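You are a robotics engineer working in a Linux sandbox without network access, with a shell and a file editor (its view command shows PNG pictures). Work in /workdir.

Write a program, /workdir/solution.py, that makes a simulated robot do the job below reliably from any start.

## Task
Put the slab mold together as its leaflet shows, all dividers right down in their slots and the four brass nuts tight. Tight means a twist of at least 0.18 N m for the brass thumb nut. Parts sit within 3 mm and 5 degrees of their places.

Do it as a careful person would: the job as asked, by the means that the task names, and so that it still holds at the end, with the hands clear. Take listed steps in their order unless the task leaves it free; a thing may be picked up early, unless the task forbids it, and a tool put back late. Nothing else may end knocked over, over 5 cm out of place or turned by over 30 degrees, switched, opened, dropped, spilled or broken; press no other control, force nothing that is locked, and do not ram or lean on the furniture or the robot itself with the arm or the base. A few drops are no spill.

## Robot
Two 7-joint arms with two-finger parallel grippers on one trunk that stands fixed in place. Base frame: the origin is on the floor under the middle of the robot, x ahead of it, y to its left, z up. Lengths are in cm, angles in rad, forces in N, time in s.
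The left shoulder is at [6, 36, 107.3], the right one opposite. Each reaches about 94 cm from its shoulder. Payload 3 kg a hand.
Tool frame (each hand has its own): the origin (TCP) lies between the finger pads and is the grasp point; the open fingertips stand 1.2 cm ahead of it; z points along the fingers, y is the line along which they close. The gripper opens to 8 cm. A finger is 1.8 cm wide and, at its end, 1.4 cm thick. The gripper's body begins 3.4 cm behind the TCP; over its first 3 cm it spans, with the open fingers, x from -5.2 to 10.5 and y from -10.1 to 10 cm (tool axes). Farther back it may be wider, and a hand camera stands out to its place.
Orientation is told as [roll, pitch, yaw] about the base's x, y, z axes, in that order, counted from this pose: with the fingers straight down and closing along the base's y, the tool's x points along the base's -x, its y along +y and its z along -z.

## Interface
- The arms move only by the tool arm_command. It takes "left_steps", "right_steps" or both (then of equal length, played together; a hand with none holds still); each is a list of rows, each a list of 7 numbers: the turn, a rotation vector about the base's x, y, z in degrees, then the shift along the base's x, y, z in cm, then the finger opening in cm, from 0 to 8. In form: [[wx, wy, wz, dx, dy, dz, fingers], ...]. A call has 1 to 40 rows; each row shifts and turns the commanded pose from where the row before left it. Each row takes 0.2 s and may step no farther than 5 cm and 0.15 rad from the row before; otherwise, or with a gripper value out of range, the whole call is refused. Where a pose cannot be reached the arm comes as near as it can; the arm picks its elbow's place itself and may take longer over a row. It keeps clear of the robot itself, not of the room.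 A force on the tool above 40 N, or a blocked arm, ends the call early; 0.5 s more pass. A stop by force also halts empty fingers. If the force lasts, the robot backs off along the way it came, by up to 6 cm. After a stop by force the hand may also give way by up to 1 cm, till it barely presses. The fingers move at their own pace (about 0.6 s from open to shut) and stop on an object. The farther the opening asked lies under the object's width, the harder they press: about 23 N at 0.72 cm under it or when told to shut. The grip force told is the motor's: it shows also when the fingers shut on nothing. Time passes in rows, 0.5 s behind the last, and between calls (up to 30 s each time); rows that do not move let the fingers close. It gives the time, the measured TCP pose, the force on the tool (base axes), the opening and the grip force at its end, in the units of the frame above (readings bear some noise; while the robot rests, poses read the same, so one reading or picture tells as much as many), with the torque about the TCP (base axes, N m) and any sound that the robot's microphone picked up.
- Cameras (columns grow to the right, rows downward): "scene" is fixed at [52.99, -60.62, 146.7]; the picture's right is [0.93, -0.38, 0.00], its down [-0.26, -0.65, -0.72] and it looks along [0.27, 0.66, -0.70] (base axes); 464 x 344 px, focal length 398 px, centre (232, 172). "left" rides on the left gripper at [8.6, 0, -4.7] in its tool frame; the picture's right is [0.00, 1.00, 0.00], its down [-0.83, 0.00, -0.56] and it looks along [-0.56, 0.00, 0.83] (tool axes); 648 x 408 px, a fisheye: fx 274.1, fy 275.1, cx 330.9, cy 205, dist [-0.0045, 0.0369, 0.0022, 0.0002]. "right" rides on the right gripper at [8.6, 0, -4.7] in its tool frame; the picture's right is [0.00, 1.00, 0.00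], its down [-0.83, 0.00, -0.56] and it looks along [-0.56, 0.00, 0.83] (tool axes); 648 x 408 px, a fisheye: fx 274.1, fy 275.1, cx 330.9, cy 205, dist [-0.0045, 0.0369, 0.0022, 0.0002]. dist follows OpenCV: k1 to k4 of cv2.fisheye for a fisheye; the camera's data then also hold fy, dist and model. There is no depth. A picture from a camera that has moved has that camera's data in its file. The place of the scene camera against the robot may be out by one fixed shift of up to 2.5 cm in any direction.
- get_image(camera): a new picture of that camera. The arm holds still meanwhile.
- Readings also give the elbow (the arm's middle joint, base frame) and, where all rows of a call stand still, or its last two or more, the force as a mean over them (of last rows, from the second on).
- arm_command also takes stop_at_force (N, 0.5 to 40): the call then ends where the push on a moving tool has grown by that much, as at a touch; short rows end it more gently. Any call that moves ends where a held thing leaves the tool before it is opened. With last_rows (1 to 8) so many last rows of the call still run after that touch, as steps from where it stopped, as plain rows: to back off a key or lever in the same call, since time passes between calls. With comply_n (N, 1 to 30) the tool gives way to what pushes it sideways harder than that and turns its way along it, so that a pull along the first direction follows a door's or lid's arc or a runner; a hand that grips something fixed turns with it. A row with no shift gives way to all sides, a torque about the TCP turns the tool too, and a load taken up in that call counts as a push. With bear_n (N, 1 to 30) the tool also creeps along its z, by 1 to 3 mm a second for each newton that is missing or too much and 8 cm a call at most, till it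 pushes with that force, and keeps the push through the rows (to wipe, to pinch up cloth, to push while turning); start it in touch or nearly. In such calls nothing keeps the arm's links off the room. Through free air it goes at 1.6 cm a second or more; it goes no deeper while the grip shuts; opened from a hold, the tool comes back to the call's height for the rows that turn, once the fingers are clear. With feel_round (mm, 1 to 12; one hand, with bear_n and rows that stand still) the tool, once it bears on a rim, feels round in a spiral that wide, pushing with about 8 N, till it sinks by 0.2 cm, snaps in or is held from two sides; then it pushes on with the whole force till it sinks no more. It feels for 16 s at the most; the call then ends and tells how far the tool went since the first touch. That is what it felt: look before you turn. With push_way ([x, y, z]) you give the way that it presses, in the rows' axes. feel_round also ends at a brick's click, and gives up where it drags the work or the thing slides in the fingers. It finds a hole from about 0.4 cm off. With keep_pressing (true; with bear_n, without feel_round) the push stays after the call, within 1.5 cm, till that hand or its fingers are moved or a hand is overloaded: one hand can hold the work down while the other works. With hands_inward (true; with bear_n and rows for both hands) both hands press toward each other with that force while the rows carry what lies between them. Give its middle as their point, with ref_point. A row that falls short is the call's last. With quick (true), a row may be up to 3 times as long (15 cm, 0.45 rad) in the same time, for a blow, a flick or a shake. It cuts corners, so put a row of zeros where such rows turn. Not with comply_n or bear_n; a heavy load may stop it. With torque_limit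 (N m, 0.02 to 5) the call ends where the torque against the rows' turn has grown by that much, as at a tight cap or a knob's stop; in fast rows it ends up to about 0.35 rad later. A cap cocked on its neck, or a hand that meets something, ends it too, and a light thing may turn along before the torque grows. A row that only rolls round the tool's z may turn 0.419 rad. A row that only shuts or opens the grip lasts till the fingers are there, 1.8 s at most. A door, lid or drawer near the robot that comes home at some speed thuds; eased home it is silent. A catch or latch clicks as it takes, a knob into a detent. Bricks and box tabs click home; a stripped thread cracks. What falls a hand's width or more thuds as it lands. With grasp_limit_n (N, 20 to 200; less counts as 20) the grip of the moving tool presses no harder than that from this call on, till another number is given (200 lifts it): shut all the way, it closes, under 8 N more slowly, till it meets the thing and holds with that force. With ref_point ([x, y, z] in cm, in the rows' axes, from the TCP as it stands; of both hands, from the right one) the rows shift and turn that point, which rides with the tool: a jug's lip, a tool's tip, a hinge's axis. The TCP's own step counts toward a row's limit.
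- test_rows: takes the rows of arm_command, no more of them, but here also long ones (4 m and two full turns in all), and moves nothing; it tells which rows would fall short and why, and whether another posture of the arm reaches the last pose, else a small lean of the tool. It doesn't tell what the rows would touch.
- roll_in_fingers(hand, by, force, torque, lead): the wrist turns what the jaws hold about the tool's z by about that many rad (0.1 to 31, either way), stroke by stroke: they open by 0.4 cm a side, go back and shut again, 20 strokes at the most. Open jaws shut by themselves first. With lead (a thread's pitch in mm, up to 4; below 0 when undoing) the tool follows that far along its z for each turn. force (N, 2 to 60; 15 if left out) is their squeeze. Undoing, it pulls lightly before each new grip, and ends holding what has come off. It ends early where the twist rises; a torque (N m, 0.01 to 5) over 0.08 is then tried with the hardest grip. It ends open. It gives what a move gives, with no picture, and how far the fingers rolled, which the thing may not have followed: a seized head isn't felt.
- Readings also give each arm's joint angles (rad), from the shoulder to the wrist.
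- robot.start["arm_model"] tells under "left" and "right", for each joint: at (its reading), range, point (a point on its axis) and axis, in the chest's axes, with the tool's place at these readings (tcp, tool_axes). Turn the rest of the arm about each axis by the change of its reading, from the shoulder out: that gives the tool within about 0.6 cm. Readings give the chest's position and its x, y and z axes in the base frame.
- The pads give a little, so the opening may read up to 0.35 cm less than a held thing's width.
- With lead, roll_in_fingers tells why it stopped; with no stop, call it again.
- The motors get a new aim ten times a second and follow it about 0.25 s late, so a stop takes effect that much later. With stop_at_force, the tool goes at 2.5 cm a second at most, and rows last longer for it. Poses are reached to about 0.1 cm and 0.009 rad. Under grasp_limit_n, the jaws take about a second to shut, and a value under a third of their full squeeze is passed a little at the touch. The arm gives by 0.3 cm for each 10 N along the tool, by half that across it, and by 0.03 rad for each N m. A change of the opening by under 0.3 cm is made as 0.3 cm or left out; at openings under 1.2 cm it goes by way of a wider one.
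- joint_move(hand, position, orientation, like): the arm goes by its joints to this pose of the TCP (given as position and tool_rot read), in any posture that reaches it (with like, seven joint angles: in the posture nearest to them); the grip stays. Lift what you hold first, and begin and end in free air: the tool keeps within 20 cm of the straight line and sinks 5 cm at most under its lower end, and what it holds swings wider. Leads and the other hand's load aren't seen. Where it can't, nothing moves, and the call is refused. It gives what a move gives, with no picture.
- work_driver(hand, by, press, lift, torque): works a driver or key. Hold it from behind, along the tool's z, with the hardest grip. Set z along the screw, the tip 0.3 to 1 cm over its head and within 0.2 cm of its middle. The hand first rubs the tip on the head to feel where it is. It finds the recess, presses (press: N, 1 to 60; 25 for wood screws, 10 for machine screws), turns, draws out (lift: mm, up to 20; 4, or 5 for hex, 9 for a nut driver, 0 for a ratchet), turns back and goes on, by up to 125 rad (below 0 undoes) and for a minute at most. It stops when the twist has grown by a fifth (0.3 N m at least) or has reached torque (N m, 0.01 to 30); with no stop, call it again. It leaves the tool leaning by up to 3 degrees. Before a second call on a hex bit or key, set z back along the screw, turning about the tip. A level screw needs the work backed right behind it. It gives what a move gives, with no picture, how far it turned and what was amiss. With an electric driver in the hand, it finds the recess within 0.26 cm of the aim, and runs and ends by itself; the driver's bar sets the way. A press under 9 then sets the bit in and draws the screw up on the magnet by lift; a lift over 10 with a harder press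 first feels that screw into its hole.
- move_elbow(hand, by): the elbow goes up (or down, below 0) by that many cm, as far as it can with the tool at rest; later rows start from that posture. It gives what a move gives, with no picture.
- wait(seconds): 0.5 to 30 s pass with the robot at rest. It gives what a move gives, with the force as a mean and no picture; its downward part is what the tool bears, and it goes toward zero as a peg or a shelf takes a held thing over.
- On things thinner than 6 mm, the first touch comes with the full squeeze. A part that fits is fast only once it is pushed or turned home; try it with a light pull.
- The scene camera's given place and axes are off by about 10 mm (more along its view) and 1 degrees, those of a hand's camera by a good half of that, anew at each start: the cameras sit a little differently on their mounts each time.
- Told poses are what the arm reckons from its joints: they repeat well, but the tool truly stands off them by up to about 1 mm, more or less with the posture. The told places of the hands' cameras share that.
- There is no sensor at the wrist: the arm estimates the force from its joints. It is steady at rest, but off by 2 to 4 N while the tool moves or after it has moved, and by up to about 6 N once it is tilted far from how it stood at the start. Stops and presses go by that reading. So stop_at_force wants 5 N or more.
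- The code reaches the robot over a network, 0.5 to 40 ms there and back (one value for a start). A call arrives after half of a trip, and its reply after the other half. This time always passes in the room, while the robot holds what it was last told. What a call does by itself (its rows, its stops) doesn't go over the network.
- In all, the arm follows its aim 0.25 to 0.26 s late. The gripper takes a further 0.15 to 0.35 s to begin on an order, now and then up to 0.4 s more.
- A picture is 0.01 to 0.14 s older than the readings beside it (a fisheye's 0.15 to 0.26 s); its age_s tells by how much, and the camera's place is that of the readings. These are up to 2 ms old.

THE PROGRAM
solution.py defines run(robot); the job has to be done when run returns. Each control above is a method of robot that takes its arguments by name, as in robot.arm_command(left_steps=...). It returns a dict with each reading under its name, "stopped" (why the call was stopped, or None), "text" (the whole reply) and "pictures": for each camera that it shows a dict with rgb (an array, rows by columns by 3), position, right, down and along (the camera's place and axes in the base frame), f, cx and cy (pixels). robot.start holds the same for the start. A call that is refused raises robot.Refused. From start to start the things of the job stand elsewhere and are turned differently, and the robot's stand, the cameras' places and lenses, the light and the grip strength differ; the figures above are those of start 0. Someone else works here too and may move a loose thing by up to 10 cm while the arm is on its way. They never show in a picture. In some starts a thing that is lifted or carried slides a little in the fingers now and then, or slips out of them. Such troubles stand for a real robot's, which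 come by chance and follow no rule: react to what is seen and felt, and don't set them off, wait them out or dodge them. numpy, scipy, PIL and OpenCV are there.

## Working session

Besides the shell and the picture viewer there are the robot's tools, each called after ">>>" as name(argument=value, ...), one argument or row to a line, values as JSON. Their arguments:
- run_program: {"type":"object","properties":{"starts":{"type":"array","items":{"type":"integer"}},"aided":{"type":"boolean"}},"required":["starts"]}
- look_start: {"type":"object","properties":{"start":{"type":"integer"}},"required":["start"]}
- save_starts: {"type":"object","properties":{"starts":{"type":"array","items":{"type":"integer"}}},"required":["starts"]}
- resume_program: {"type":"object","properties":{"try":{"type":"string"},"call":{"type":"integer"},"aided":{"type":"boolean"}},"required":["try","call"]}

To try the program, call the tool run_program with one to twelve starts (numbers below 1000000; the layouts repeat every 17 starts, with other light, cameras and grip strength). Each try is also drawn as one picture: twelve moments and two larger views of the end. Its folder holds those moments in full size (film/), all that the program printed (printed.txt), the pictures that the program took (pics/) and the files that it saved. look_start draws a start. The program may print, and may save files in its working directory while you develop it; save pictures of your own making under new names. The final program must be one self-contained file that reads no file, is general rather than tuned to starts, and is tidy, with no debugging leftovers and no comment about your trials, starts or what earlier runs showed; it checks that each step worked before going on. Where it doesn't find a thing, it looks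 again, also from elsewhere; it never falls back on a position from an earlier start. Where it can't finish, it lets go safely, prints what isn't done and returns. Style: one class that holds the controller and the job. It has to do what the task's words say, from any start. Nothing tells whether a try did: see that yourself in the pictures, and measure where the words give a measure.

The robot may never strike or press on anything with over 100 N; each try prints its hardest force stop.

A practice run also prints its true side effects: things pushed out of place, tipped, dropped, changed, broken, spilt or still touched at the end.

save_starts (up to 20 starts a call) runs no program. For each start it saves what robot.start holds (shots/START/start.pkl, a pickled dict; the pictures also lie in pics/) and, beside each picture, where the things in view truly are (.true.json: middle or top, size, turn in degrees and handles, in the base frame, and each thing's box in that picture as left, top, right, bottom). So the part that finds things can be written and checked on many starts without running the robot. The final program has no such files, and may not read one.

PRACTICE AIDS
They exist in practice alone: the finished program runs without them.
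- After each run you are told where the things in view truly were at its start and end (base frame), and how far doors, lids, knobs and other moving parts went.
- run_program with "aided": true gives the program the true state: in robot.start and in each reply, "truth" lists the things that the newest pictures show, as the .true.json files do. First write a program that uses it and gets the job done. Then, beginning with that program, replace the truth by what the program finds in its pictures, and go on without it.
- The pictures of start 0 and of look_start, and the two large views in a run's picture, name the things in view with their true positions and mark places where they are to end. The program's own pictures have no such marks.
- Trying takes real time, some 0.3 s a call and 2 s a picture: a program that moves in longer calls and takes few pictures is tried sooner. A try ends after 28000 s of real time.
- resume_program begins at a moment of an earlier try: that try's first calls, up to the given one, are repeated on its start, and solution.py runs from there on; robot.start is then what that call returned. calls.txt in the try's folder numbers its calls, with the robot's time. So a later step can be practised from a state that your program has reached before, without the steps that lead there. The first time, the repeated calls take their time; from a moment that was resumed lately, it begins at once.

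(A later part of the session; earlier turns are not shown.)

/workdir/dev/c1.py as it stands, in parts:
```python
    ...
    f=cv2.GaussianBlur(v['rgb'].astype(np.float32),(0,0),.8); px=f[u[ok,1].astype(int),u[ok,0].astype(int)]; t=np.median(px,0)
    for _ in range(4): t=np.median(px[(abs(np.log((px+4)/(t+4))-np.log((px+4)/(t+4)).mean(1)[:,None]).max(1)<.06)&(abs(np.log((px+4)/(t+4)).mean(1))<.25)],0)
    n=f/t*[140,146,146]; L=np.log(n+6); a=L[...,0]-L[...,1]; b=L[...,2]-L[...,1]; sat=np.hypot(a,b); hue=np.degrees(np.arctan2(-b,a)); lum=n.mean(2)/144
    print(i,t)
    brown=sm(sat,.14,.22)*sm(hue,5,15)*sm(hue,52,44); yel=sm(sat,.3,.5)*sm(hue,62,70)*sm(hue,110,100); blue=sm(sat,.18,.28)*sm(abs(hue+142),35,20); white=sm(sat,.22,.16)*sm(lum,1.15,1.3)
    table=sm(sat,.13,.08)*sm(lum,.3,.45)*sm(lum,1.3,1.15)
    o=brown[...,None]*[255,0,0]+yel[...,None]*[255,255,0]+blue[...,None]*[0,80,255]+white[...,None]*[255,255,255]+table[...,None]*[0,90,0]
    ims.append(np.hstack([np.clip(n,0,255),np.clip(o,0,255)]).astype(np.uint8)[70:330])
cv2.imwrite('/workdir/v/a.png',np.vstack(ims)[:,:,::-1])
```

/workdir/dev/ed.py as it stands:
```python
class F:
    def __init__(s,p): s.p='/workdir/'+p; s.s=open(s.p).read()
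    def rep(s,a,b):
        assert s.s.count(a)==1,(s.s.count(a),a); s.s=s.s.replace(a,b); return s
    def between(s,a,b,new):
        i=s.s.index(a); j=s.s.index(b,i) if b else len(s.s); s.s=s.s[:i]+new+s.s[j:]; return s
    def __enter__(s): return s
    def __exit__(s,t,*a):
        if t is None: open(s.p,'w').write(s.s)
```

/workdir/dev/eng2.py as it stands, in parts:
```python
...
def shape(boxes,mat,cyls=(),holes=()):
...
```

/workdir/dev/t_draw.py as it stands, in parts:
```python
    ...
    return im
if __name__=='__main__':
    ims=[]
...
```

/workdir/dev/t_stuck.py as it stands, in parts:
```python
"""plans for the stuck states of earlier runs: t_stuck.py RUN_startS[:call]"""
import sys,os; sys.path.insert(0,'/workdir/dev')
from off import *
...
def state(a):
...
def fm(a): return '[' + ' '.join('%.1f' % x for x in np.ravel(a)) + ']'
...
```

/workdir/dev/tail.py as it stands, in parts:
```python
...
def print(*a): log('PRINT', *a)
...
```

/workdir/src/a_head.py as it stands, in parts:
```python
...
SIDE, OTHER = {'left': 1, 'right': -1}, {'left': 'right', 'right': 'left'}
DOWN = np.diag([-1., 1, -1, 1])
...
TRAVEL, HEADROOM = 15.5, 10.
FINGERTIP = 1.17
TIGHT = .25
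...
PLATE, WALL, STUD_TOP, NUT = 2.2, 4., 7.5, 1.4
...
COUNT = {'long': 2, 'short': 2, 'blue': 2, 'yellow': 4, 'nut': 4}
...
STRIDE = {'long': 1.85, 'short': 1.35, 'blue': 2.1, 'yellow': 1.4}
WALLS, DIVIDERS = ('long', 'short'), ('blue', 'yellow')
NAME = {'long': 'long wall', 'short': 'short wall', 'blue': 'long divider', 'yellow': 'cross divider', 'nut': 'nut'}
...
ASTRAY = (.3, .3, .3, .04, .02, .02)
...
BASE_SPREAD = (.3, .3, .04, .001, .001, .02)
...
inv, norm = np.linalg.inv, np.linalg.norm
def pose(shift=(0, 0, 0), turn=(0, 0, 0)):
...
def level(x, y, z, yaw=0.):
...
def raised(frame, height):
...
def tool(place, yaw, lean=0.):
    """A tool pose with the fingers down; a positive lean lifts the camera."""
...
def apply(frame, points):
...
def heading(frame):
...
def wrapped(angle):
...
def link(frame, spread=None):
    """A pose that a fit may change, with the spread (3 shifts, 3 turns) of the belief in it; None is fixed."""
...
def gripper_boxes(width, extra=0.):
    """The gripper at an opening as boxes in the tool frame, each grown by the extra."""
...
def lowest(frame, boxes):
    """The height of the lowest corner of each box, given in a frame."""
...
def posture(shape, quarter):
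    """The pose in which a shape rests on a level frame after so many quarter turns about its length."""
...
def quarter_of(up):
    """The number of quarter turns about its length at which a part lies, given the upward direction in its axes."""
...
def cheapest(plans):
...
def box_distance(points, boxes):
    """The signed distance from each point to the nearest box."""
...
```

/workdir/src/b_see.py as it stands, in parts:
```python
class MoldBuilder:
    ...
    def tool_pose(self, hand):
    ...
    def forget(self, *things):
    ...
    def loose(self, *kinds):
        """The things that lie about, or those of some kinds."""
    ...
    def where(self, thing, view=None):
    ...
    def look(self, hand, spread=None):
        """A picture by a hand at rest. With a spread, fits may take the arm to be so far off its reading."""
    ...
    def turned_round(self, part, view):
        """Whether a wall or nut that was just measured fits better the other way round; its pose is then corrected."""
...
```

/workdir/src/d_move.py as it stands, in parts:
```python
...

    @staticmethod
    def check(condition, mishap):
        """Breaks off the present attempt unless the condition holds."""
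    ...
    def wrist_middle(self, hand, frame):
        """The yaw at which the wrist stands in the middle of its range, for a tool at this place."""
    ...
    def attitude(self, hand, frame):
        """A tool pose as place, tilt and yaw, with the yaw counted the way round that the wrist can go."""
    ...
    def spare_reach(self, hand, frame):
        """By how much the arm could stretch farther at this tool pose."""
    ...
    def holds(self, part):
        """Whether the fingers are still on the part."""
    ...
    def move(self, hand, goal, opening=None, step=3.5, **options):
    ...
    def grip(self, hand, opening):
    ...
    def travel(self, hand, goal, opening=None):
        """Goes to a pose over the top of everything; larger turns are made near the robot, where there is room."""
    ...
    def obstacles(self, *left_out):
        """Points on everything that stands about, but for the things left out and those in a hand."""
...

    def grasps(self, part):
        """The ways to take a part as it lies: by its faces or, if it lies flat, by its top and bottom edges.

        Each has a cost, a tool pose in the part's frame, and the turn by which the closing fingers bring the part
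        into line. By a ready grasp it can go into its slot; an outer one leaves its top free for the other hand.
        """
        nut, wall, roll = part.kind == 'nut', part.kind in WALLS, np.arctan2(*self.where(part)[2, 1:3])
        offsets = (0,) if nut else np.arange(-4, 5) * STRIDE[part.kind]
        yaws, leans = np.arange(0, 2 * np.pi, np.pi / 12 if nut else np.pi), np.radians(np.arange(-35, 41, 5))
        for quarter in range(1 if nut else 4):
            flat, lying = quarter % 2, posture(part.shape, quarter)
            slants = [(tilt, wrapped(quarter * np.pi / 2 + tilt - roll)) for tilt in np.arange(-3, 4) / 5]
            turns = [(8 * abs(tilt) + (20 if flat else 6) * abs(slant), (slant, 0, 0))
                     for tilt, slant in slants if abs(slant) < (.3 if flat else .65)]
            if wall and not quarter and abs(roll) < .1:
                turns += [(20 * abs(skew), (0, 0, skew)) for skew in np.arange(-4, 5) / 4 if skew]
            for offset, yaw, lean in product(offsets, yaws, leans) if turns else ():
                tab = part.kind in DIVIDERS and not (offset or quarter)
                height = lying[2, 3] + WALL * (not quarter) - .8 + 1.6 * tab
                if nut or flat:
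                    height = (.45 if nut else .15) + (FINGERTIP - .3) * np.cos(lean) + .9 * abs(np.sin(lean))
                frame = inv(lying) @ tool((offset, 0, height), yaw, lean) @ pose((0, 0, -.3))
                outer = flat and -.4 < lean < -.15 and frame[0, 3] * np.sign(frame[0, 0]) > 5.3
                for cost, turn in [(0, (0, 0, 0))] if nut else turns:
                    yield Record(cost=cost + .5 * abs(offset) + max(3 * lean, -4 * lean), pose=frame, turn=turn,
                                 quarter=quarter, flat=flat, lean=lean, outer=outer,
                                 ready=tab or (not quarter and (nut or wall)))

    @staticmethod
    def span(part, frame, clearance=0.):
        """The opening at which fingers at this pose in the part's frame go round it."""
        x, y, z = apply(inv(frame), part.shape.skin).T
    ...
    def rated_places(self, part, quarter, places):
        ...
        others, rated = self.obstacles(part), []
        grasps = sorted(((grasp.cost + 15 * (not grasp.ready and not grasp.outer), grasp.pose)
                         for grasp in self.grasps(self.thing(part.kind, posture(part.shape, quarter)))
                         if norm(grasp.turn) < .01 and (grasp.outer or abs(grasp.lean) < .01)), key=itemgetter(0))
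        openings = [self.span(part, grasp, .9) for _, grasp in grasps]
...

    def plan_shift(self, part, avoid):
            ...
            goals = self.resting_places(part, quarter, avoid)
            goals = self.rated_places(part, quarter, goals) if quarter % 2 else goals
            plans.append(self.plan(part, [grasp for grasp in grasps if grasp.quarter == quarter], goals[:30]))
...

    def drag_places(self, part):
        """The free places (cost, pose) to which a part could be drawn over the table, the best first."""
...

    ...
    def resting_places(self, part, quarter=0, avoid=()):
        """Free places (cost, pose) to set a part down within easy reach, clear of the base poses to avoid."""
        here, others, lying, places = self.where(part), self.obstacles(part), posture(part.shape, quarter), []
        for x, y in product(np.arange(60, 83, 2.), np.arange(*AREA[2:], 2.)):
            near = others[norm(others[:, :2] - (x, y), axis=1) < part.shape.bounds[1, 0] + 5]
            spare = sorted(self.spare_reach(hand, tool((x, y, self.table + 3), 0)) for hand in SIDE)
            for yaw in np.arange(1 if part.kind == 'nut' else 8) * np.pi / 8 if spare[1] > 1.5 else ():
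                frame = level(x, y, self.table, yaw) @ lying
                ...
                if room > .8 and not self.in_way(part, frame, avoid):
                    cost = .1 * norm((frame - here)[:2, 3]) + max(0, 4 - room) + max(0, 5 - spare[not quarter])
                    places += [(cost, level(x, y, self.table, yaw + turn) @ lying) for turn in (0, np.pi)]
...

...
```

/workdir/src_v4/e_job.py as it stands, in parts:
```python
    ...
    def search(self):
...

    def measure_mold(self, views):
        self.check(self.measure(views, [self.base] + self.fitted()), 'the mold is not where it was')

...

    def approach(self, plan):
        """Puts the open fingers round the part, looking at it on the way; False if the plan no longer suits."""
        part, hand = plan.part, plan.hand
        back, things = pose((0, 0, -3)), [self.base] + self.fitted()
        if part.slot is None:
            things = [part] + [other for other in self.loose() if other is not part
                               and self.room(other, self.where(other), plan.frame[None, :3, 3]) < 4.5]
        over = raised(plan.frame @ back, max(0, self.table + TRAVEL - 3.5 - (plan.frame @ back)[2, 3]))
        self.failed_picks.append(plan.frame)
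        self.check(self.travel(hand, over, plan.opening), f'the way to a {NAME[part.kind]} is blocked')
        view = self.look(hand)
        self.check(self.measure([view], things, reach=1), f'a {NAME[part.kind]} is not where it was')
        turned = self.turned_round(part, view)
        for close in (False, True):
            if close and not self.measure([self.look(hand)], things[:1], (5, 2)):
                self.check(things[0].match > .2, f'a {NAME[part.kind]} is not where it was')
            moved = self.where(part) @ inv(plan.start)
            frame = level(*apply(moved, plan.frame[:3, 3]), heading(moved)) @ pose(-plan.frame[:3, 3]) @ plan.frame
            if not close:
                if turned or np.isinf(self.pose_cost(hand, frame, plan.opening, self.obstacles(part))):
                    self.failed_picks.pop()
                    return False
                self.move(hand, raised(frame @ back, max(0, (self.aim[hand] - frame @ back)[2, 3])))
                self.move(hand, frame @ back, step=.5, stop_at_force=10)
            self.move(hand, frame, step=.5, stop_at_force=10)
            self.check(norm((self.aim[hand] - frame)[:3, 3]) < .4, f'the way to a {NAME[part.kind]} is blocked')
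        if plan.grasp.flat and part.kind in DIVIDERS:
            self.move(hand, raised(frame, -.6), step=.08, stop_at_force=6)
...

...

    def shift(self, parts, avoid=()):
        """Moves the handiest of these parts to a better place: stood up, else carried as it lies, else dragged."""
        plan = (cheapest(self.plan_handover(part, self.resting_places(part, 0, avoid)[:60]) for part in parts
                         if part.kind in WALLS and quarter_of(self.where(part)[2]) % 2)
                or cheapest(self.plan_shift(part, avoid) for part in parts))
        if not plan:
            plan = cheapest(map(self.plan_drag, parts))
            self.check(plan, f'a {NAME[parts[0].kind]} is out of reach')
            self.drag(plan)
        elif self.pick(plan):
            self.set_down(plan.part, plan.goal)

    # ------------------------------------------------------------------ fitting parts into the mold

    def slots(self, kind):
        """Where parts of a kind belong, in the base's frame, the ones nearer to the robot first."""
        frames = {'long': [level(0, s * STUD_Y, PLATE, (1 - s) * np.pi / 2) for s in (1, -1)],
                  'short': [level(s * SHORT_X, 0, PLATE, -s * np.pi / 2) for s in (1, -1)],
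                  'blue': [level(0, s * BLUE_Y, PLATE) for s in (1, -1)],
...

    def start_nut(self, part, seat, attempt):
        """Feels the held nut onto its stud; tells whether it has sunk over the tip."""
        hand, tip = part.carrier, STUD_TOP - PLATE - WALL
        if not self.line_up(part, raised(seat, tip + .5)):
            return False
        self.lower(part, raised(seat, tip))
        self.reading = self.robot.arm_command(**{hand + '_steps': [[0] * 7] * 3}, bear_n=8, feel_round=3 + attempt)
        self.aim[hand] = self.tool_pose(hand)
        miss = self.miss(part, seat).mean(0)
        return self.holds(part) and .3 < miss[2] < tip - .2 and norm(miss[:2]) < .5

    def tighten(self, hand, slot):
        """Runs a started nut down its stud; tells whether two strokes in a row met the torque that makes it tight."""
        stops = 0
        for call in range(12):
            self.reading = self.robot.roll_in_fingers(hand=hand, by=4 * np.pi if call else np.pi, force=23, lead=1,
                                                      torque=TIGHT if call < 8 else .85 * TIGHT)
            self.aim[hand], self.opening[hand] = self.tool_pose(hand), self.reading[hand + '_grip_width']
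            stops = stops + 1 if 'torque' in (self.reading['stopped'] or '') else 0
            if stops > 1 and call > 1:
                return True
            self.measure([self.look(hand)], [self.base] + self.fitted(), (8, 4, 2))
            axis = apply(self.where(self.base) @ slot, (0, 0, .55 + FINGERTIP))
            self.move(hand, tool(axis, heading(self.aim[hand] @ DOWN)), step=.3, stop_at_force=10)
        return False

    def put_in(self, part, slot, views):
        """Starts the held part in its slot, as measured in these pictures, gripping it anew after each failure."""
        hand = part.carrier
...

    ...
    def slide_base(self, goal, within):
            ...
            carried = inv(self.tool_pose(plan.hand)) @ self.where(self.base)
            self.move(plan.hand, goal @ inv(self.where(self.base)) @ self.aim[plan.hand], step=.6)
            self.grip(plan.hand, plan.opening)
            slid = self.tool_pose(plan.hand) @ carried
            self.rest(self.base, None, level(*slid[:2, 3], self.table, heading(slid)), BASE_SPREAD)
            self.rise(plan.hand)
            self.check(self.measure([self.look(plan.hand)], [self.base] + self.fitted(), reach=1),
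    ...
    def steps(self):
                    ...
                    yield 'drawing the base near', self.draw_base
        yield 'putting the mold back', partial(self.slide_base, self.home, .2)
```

```bash
cd /workdir && cat > /tmp/e2.py <<'E'
import sys; sys.path.insert(0,'/workdir/dev')
from ed import F
with F('src/d_move.py') as f:
    f.between("    def grasps(self, part):", "    @staticmethod\n    def span", '''    def grasps(self, part):
        """The ways to take a part as it lies: by its faces or, if it lies flat, by its top and bottom edges.

        Each has a cost, a tool pose in the part's frame, and the turn by which the closing fingers bring the part
        into line. By a ready grasp it can go into its slot; an outer one leaves its top free for the other hand.
        """
        nut, wall, roll = part.kind == 'nut', part.kind in WALLS, np.arctan2(*self.where(part)[2, 1:3])
        offsets = (0,) if nut else np.arange(-4, 5) * STRIDE[part.kind]
        for quarter in [quarter_of(self.where(part)[2])] if nut else range(4):
            flat, lying = quarter % 2, posture(part.shape, quarter)
            yaws = np.arange(0, 2 * np.pi, np.pi / 12 if nut and not flat else np.pi) + nut * np.pi / 2
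            slants = [(tilt, wrapped(quarter * np.pi / 2 + tilt - roll)) for tilt in np.arange(-3, 4) / 5]
            turns = [(8 * abs(tilt) + (20 if flat else 6) * abs(slant), (slant, 0, 0))
                     for tilt, slant in slants if abs(slant) < (.3 if flat else .65)]
            if wall and not quarter and abs(roll) < .1:
                turns += [(20 * abs(skew), (0, 0, skew)) for skew in np.arange(-4, 5) / 4 if skew]
            turns = [(0, (0, 0, 0))] if nut else turns
            for offset, yaw, lean in product(offsets, yaws, np.radians(np.arange(-35, 46, 5))) if turns else ():
                tab = part.kind in DIVIDERS and not (offset or quarter)
                height = lying[2, 3] + WALL * (not quarter) - .8 + 1.6 * tab
                if nut or flat:
                    tips = .15 if not nut else .25 if quarter == 2 else .45
                    height = tips + (FINGERTIP - .3) * np.cos(lean) + .9 * abs(np.sin(lean))
                frame = inv(lying) @ tool((offset, 0, height), yaw, lean) @ pose((0, 0, -.3))
                outer = flat and -.4 < lean < -.15 and frame[0, 3] * np.sign(frame[0, 0]) > 5.3
                for cost, turn in turns:
                    yield Record(cost=cost + .5 * abs(offset) + max(3 * lean, -4 * lean), pose=frame, turn=turn,
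                                 quarter=quarter, flat=flat, lean=lean, outer=outer,
                                 ready=tab or (not quarter and (nut or wall)))

''')
    f.rep('''    def drag_places(self, part):''','''    def plan_tip(self, nut):
        """The cheapest way to take a nut that lies wrong and set it down tipped over toward upright."""
        quarter, plans = quarter_of(self.where(nut)[2]), []
        places = self.resting_places(nut, quarter - .85)[:80]
        for grasp in self.grasps(nut):
            spins = [pose(turn=(0, 0, turn - np.arctan2(*grasp.pose[1::-1, 1]))) for turn in (0, np.pi)]
            goals = [(cost, frame @ spin) for (cost, frame), spin in product(places, spins)
                     if quarter == 2 or spin[0, 0] > 0]
            plans.append(abs(grasp.lean) > .4 and self.plan(nut, [grasp], goals))
        return cheapest(plans)

    def drag_places(self, part):''')
    f.rep("np.arange(1 if part.kind == 'nut' else 8) * np.pi / 8 if spare[1] > 1.5 else ()", "np.arange(1 if nut and not quarter else 8) * np.pi / 8 if spare[1] > 1.5 else ()")
    f.rep("max(0, 5 - spare[not quarter])","max(0, 5 - spare[nut or not quarter])")
    f.rep('''posture(part.shape, quarter), []
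        for x, y in product(np.arange(60, 83, 2.)''','''posture(part.shape, quarter), []
        nut = part.kind == 'nut'
        for x, y in product(np.arange(60, 83, 2.)''')
with F('src/e_job.py') as f:
    f.rep('''    def measure_mold(self, views):''','''    def follow_holder(self, view):
        """Measures the holder, which is easily nudged, and takes the dividers in it to have moved along."""
        for holder in self.loose('holder'):
            before = self.where(holder)
            self.measure([view], [holder], reach=1)
            moved = self.where(holder) @ inv(before)
            for divider in self.loose(*DIVIDERS):
                if self.room(holder, before, self.where(divider)[None, :3, 3]) < .1:
                    divider.link.frame, divider.link.belief = moved @ divider.link.frame, moved @ divider.link.belief

    def measure_mold(self, views):''')
    f.between("    def approach(self, plan):","        if plan.grasp.flat and part.kind in DIVIDERS:",'''    def approach(self, plan):
        """Puts the open fingers round the part, looking at it on the way; False if the plan no longer suits."""
        part, hand, back = plan.part, plan.hand, pose((0, 0, -3))
        things = [part] if part.slot is None else [self.base] + self.fitted()
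        over = raised(plan.frame @ back, max(0, self.table + TRAVEL - 3.5 - (plan.frame @ back)[2, 3]))
        self.failed_picks.append(plan.frame)
        self.check(self.travel(hand, over, plan.opening), f'the way to a {NAME[part.kind]} is blocked')
        view = self.look(hand)
        if part.kind in DIVIDERS:
            self.follow_holder(view)
        self.check(self.measure([view], things, reach=1), f'a {NAME[part.kind]} is not where it was')
        if self.turned_round(part, view) or np.isinf(self.pose_cost(hand, self.follow_part(plan), plan.opening,
                                                                    self.obstacles(part))):
            self.failed_picks.pop()
            return False
        frame = self.follow_part(plan)
        self.move(hand, raised(frame @ back, max(0, (self.aim[hand] - frame @ back)[2, 3])))
        self.move(hand, frame @ back, step=.5, stop_at_force=10)
        self.reach_to(part, hand, frame)
        if part.slot is None:
            view = self.look(hand)
            self.check(self.measure([view], things, (5, 2)) or part.match > .2,
                       f'a {NAME[part.kind]} is not where it was')
            self.reach_to(part, hand, frame := self.follow_part(plan))
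''')
    f.rep('''    def approach(self, plan):''','''    def follow_part(self, plan):
        """The plan's tool pose, moved and turned as far as the part has turned out to be off."""
        moved = self.where(plan.part) @ inv(plan.start)
        return level(*apply(moved, plan.frame[:3, 3]), heading(moved)) @ pose(-plan.frame[:3, 3]) @ plan.frame

    def reach_to(self, part, hand, frame):
        self.move(hand, frame, step=.5, stop_at_force=10)
        self.check(norm((self.aim[hand] - frame)[:3, 3]) < .4, f'the way to a {NAME[part.kind]} is blocked')

    def approach(self, plan):''')
    f.between("    def shift(self, parts, avoid=()):","    # ------------------------------------------------------------------ fitting parts",'''    def shift(self, parts, avoid=()):
        """Moves the handiest of these parts to a better place: turned up, else carried as it lies, else dragged."""
        quarters = [(part, quarter_of(self.where(part)[2])) for part in parts]
        tipping = cheapest(self.plan_tip(part) for part, quarter in quarters if part.kind == 'nut' and quarter)
        plan = (tipping or cheapest(self.plan_handover(part, self.resting_places(part, 0, avoid)[:60])
                                    for part, quarter in quarters if part.kind in WALLS and quarter % 2)
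                or cheapest(self.plan_shift(part, avoid) for part in parts))
        if not plan:
            plan = cheapest(map(self.plan_drag, parts))
            self.check(plan, f'a {NAME[parts[0].kind]} is out of reach')
            self.drag(plan)
        elif self.pick(plan):
            self.set_down(plan.part, plan.goal)
            if tipping:
                self.forget(plan.part)
                self.search()

''')
    f.between("    def start_nut(self","    def put_in(self",'''    def start_nut(self, part, seat, attempt):
        """Lowers the held nut onto its stud, feeling round if it meets the tip; tells whether it is on the thread."""
        hand, tip = part.carrier, STUD_TOP - PLATE - WALL
        if not self.line_up(part, raised(seat, tip + .5)):
            return False
        self.lower(part, seat)
        if self.miss(part, seat)[0, 2] > tip - .35:
            self.move(hand, raised(self.aim[hand], .2))
            self.reading = self.robot.arm_command(**{hand + '_steps': [[0] * 7] * 3}, bear_n=8, feel_round=3 + attempt)
            self.aim[hand] = self.tool_pose(hand)
        return self.holds(part) and .2 < self.miss(part, seat)[0, 2] < tip - .35

    def tighten(self, hand, slot):
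        """Runs a started nut down its stud; tells whether it has twice met the torque that makes it tight."""
        stops = 0
        for call in range(12):
            self.reading = self.robot.roll_in_fingers(hand=hand, by=4 * np.pi if call else np.pi, force=23, lead=1,
                                                      torque=TIGHT if call < 8 else .85 * TIGHT)
            self.aim[hand], self.opening[hand] = self.tool_pose(hand), self.reading[hand + '_grip_width']
            stops += call > 0 and 'torque' in (self.reading['stopped'] or '')
            if stops == 2:
                return True
            self.measure([self.look(hand)], [self.base] + self.fitted(), (8, 4, 2))
            axis = apply(self.where(self.base) @ slot, (0, 0, .55 + FINGERTIP))
            self.move(hand, tool(axis, heading(self.aim[hand] @ DOWN)), step=.3, stop_at_force=10)
        return False

''')
    f.rep('''            self.move(plan.hand, goal @ inv(self.where(self.base)) @ self.aim[plan.hand], step=.6)
            self.grip(plan.hand, plan.opening)
            slid = self.tool_pose(plan.hand) @ carried
            self.rest(self.base, None, level(*slid[:2, 3], self.table, heading(slid)), BASE_SPREAD)
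''','''            for _ in range(4):
                self.move(plan.hand, goal @ inv(self.where(self.base)) @ self.aim[plan.hand], step=.6)
                slid = self.tool_pose(plan.hand) @ carried
                self.rest(self.base, None, level(*slid[:2, 3], self.table, heading(slid)), BASE_SPREAD)
            self.move(plan.hand, self.tool_pose(plan.hand))
            self.grip(plan.hand, plan.opening)
''')
    f.rep("partial(self.slide_base, self.home, .2)","partial(self.slide_base, self.home, .25)")
E
python /tmp/e2.py && python dev/build.py && export OMP_NUM_THREADS=1 && cat > dev/t_tip.py <<'E'
import sys; sys.path.insert(0,'/workdir/dev')
from t_stuck import *
for a in sys.argv[1:]:
    m=state(a); nut=m.loose('nut')[0]; xy=m.where(nut)[:2,3]
    for q,yaw in ((2,0),(1,0),(1,1.),(1,1.57),(1,2.5),(1,3.14),(1,-1.57)):
        m.rest(nut,None,level(*xy,m.table,yaw)@posture(nut.shape,q),ASTRAY); t0=time.time(); p=m.plan_tip(nut)
        if not p: print(a,xy,q,yaw,'NONE', 'shift' if m.plan_shift(nut,()) else 'noshift'); continue
        T=p.goal@p.grasp.pose
        print(a,xy,q,yaw,p.hand,'cost %.1f lean %.0f'%(p.cost,p.grasp.lean*57.3),'->',p.goal[:3,3],'tilt %.0f'%np.degrees(np.arccos(p.goal[2,2])),'tool lean %.0f'%np.degrees(np.arcsin(T[2,0])),'low',(lowest(T,gripper_boxes(3.4))-m.table)[[2,3,4,6]],'%.0fs'%(time.time()-t0),flush=True)
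E
ls runs/021_start54/cks* runs/021_start57/cks* | tr '\n' ' '; python dev/t_tip.py 021_start54:1104 021_start57:1177
```

```text
runs/021_start54/cks1104.pkl runs/021_start54/cks1224.pkl runs/021_start54/cks1315.pkl runs/021_start54/cks1410.pkl runs/021_start54/cks1504.pkl runs/021_start54/cks1595.pkl runs/021_start54/cks1664.pkl runs/021_start54/cks1860.pkl runs/021_start54/cks1982.pkl runs/021_start54/cks2106.pkl runs/021_start54/cks2231.pkl runs/021_start54/cks2353.pkl runs/021_start54/cks2478.pkl runs/021_start54/cks2603.pkl runs/021_start54/cks2725.pkl runs/021_start54/cks423.pkl runs/021_start57/cks1009.pkl runs/021_start57/cks1177.pkl runs/021_start57/cks1385.pkl runs/021_start57/cks1527.pkl runs/021_start57/cks1734.pkl runs/021_start57/cks1932.pkl runs/021_start57/cks2072.pkl runs/021_start57/cks2235.pkl runs/021_start57/cks2369.pkl runs/021_start57/cks688.pkl runs/021_start57/cks881.pkl 021_start54:1104 [79.59 31.4 ] 2 0 left cost 3.7 lean -30 -> [79.74 33.37 75.46] tilt 103 tool lean 47 low [ 0.95  5.48 10.51  0.3 ] 4s
021_start54:1104 [79.59 31.4 ] 1 0 NONE shift
021_start54:1104 [79.59 31.4 ] 1 1.0 NONE shift
021_start54:1104 [79.59 31.4 ] 1 1.57 NONE shift
021_start54:1104 [79.59 31.4 ] 1 2.5 NONE shift
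021_start54:1104 [79.59 31.4 ] 1 3.14 NONE shift
021_start54:1104 [79.59 31.4 ] 1 -1.57 NONE shift
021_start57:1177 [72.79 23.66] 2 0 left cost 3.9 lean -30 -> [74.26 26.63 75.55] tilt 103 tool lean 47 low [ 0.95  5.48 10.51  0.3 ] 7s
021_start57:1177 [72.79 23.66] 1 0 NONE shift
021_start57:1177 [72.79 23.66] 1 1.0 NONE noshift
021_start57:1177 [72.79 23.66] 1 1.57 NONE noshift
021_start57:1177 [72.79 23.66] 1 2.5 NONE shift
021_start57:1177 [72.79 23.66] 1 3.14 NONE shift
021_start57:1177 [72.79 23.66] 1 -1.57 NONE noshift
```

```bash
cd /workdir && export OMP_NUM_THREADS=1 && python - <<'E'
import sys; sys.path.insert(0,'/workdir/dev')
from ed import F
with F('src/d_move.py') as f:
    f.rep("self.resting_places(nut, quarter - .85)[:80]","self.resting_places(nut, 1.15 if quarter == 2 else .3)[:80]")
E
python dev/t_tip.py 021_start54:1104 021_start57:1177
```

```text
021_start54:1104 [79.59 31.4 ] 2 0 left cost 3.7 lean -30 -> [79.74 33.37 75.46] tilt 103 tool lean 47 low [ 0.95  5.48 10.51  0.3 ] 4s
021_start54:1104 [79.59 31.4 ] 1 0 left cost 3.2 lean 35 -> [79.78 32.22 74.48] tilt 27 tool lean -28 low [5.45 1.49 1.29 0.2 ] 1s
021_start54:1104 [79.59 31.4 ] 1 1.0 NONE shift
021_start54:1104 [79.59 31.4 ] 1 1.57 NONE shift
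021_start54:1104 [79.59 31.4 ] 1 2.5 NONE shift
021_start54:1104 [79.59 31.4 ] 1 3.14 left cost 4.1 lean 35 -> [79.78 30.22 74.48] tilt 27 tool lean -28 low [5.45 1.49 1.29 0.2 ] 1s
021_start54:1104 [79.59 31.4 ] 1 -1.57 left cost 3.4 lean -25 -> [79.88 31.71 74.48] tilt 27 tool lean 38 low [1.78 5.85 9.98 0.12] 1s
021_start57:1177 [72.79 23.66] 2 0 left cost 3.9 lean -30 -> [74.26 26.63 75.55] tilt 103 tool lean 47 low [ 0.95  5.48 10.51  0.3 ] 6s
021_start57:1177 [72.79 23.66] 1 0 NONE shift
021_start57:1177 [72.79 23.66] 1 1.0 NONE noshift
021_start57:1177 [72.79 23.66] 1 1.57 NONE noshift
021_start57:1177 [72.79 23.66] 1 2.5 left cost 3.9 lean 35 -> [74.   26.32 74.58] tilt 27 tool lean -28 low [5.45 1.49 1.29 0.2 ] 2s
021_start57:1177 [72.79 23.66] 1 3.14 left cost 3.9 lean -25 -> [74.12 26.29 74.58] tilt 27 tool lean 38 low [1.78 5.85 9.98 0.12] 2s
021_start57:1177 [72.79 23.66] 1 -1.57 NONE noshift
```

```bash
cd /workdir && export OMP_NUM_THREADS=1 && python - <<'E'
import sys; sys.path.insert(0,'/workdir/dev')
from ed import F
with F('src/d_move.py') as f:
    f.rep('''                outer = flat and -.4 < lean < -.15 and frame[0, 3] * np.sign(frame[0, 0]) > 5.3
''','''                outer = flat and -.4 < lean < -.15 and frame[0, 3] * np.sign(frame[0, 0]) > 5.3
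                tipping = nut and quarter and abs(lean) > .4 and (quarter == 2 or frame[2, 2] < 0)
''')
    f.rep("lean=lean, outer=outer,","lean=lean, outer=outer, tipping=tipping,")
    f.rep("into line. By a ready grasp it can go into its slot; an outer one leaves its top free for the other hand.",
          "into line. By a ready grasp it can go into its slot, an outer one leaves its top free for the other hand,\n        and a tipping one leans so far that a nut can be turned toward upright.")
    f.rep("plans.append(abs(grasp.lean) > .4 and self.plan(nut, [grasp], goals))","plans.append(grasp.tipping and self.plan(nut, [grasp], goals))")
    f.rep('''grasp.cost + 15 * (not grasp.ready and not grasp.outer), grasp.pose)''','''grasp.cost + 15 * (not (grasp.ready or grasp.outer or grasp.tipping)), grasp.pose)''')
    f.rep("(grasp.outer or abs(grasp.lean) < .01)), key=itemgetter(0))","(grasp.outer or grasp.tipping or not grasp.lean)), key=itemgetter(0))")
    f.rep("self.rated_places(part, quarter, goals) if quarter % 2 else goals","self.rated_places(part, quarter, goals) if quarter else goals")
E
cat > dev/t_why.py <<'E'
"""why handovers fail: t_why.py state"""
import sys; sys.path.insert(0,'/workdir/dev')
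from t_stuck import *
from collections import Counter
def why(m,hand,frame,opening,obs):
    if m.spare_reach(hand,frame)<.8: return 'reach'
    if frame[2,2]>-.4: return 'tilt'
    if opening>8: return 'open'
    b=gripper_boxes(opening); h=lowest(frame,b)-m.table
    if abs(m.attitude(hand,frame)[6]-m.wrist_middle(hand,frame))>2.7: return 'wrist'
    if h[:6].min()<.8: return 'body-low'
    if h.min()<-.25: return 'tips-low'
    loc=apply(inv(frame),obs); d=[box_distance(loc,b[k:k+1]).min() for k in range(len(b))]
    return 'ok' if min(d)>=.1 else 'hit%d'%np.argmin(d) if np.argmin(d)<6 else 'hitfinger'
if __name__=='__main__':
  for a in sys.argv[1:]:
    m=state(a)
    for part in m.loose(*COUNT):
        T=m.where(part)
        if T[2,2]>.9: continue
        print(a,part.kind,fm(apply(T,(0,0,2))),'h%.0f r%.0f p%.0f'%(np.degrees(heading(T)),np.degrees(np.arctan2(*T[2,1:3])),np.degrees(np.arcsin(T[2,0]))))
        obs=np.vstack([m.obstacles(part),apply(T,part.shape.skin)]); obs=obs[norm(obs[:,:2]-T[:2,3],axis=1)<30]
        G=list(m.grasps(part)); print('  grasps',len(G),'outer',sum(bool(g.outer) for g in G))
        for hand in SIDE:
            for name,gs in (('outer',[g for g in G if g.outer]),('all',G[::3])):
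                c=Counter()
                for g in gs:
                    t=pose(g.pose[:3,3],g.turn)@pose(-g.pose[:3,3]); c[why(m,hand,T@t@g.pose,m.span(part,t@g.pose,.45),obs)]+=1
                print('  ',hand,name,dict(c))
E
python dev/t_why.py 020_start24:1197 020_start16:336 020_start19 020_start43 020_start6 020_start12 020_start35; python dev/t_draw.py 020_start24:1197 020_start16:336 020_start19 020_start43 020_start6 020_start12 020_start35 020_start44
```

```text
020_start24:1197 yellow [81.0 -8.1 75.5] h-0 r-109 p0
  grasps 1224 outer 18
   left outer {'body-low': 3, 'hit1': 6, 'reach': 9}
   left all {'reach': 321, 'body-low': 55, 'open': 32}
   right outer {'body-low': 3, 'hit1': 6, 'reach': 9}
   right all {'body-low': 111, 'reach': 270, 'open': 27}
020_start16:336 long [75.3 30.8 75.0] h-169 r-90 p-0
  grasps 918 outer 36
   left outer {'reach': 16, 'ok': 7, 'tips-low': 13}
   left all {'reach': 73, 'tips-low': 201, 'body-low': 32}
   right outer {'reach': 36}
   right all {'reach': 306}
020_start19 yellow [64.3 -9.2 75.1] h179 r66 p0
  grasps 1224 outer 18
   left outer {'reach': 9, 'body-low': 3, 'tips-low': 3, 'hitfinger': 2, 'hit0': 1}
   left all {'reach': 210, 'body-low': 198}
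   right outer {'body-low': 6, 'tips-low': 6, 'hit1': 3, 'hitfinger': 2, 'hit0': 1}
   right all {'reach': 28, 'body-low': 380}
020_start43 yellow [67.2 -9.6 74.2] h8 r-90 p0
  grasps 918 outer 18
   left outer {'tips-low': 6, 'hit1': 3, 'reach': 9}
   left all {'body-low': 19, 'tips-low': 127, 'reach': 86, 'open': 74}
   right outer {'tips-low': 11, 'hit1': 5, 'reach': 2}
   right all {'body-low': 25, 'tips-low': 148, 'reach': 45, 'open': 88}
020_start6 yellow [73.3 -10.0 75.5] h-177 r107 p6
  grasps 918 outer 18
   left outer {'reach': 9, 'hit1': 5, 'body-low': 3, 'hit0': 1}
   left all {'reach': 182, 'hit1': 116, 'hit0': 8}
   right outer {'reach': 9, 'hit1': 5, 'body-low': 3, 'hit0': 1}
   right all {'reach': 122, 'hitfinger': 4, 'hit1': 172, 'hit0': 8}
020_start12 blue [68.9 -8.6 75.1] h-0 r-61 p0
  grasps 918 outer 24
   left outer {'tips-low': 6, 'body-low': 6, 'reach': 12}
   left all {'body-low': 114, 'reach': 172, 'tips-low': 9, 'open': 11}
   right outer {'tips-low': 10, 'body-low': 11, 'reach': 3}
   right all {'body-low': 176, 'reach': 58, 'tips-low': 35, 'open': 37}
020_start35 short [66.5 9.1 74.8] h107 r88 p-0
  grasps 918 outer 18
   left outer {'wrist': 9, 'tips-low': 6, 'hit1': 3}
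   left all {'wrist': 153, 'body-low': 23, 'tips-low': 128, 'reach': 2}
   right outer {'tips-low': 6, 'hit1': 3, 'wrist': 4, 'reach': 5}
   right all {'body-low': 21, 'tips-low': 192, 'wrist': 74, 'reach': 19}
020_start35 short [68.0 34.1 74.8] h-180 r-89 p-0
  grasps 918 outer 18
   left outer {'tips-low': 12, 'hit1': 3, 'ok': 3}
   left all {'reach': 14, 'tips-low': 255, 'body-low': 37}
   right outer {'reach': 18}
   right all {'reach': 306}
```

View /tmp/w.png

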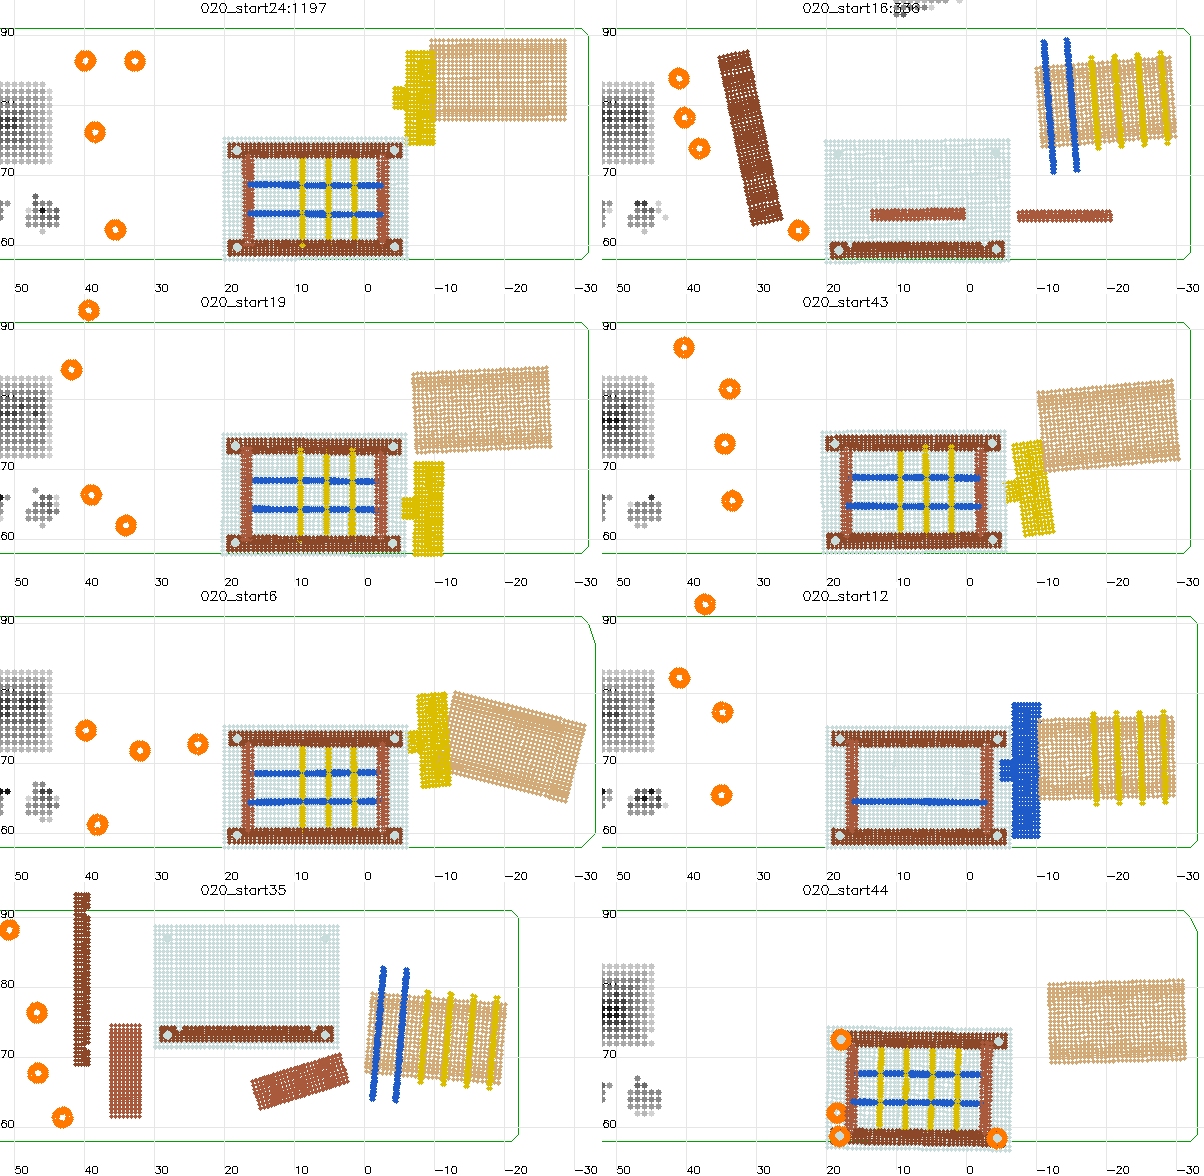

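```bash
cd /workdir && ls && wc -l src/*.py
```

```text
dev
pics
runs
shots
solution.py
src
src_v1
src_v2
src_v2b
src_v3
src_v4
start0
v
  321 src/a_head.py
  292 src/b_see.py
  239 src/c_find.py
  310 src/d_move.py
  511 src/e_job.py
   22 src/z_run.py
 1695 total
```

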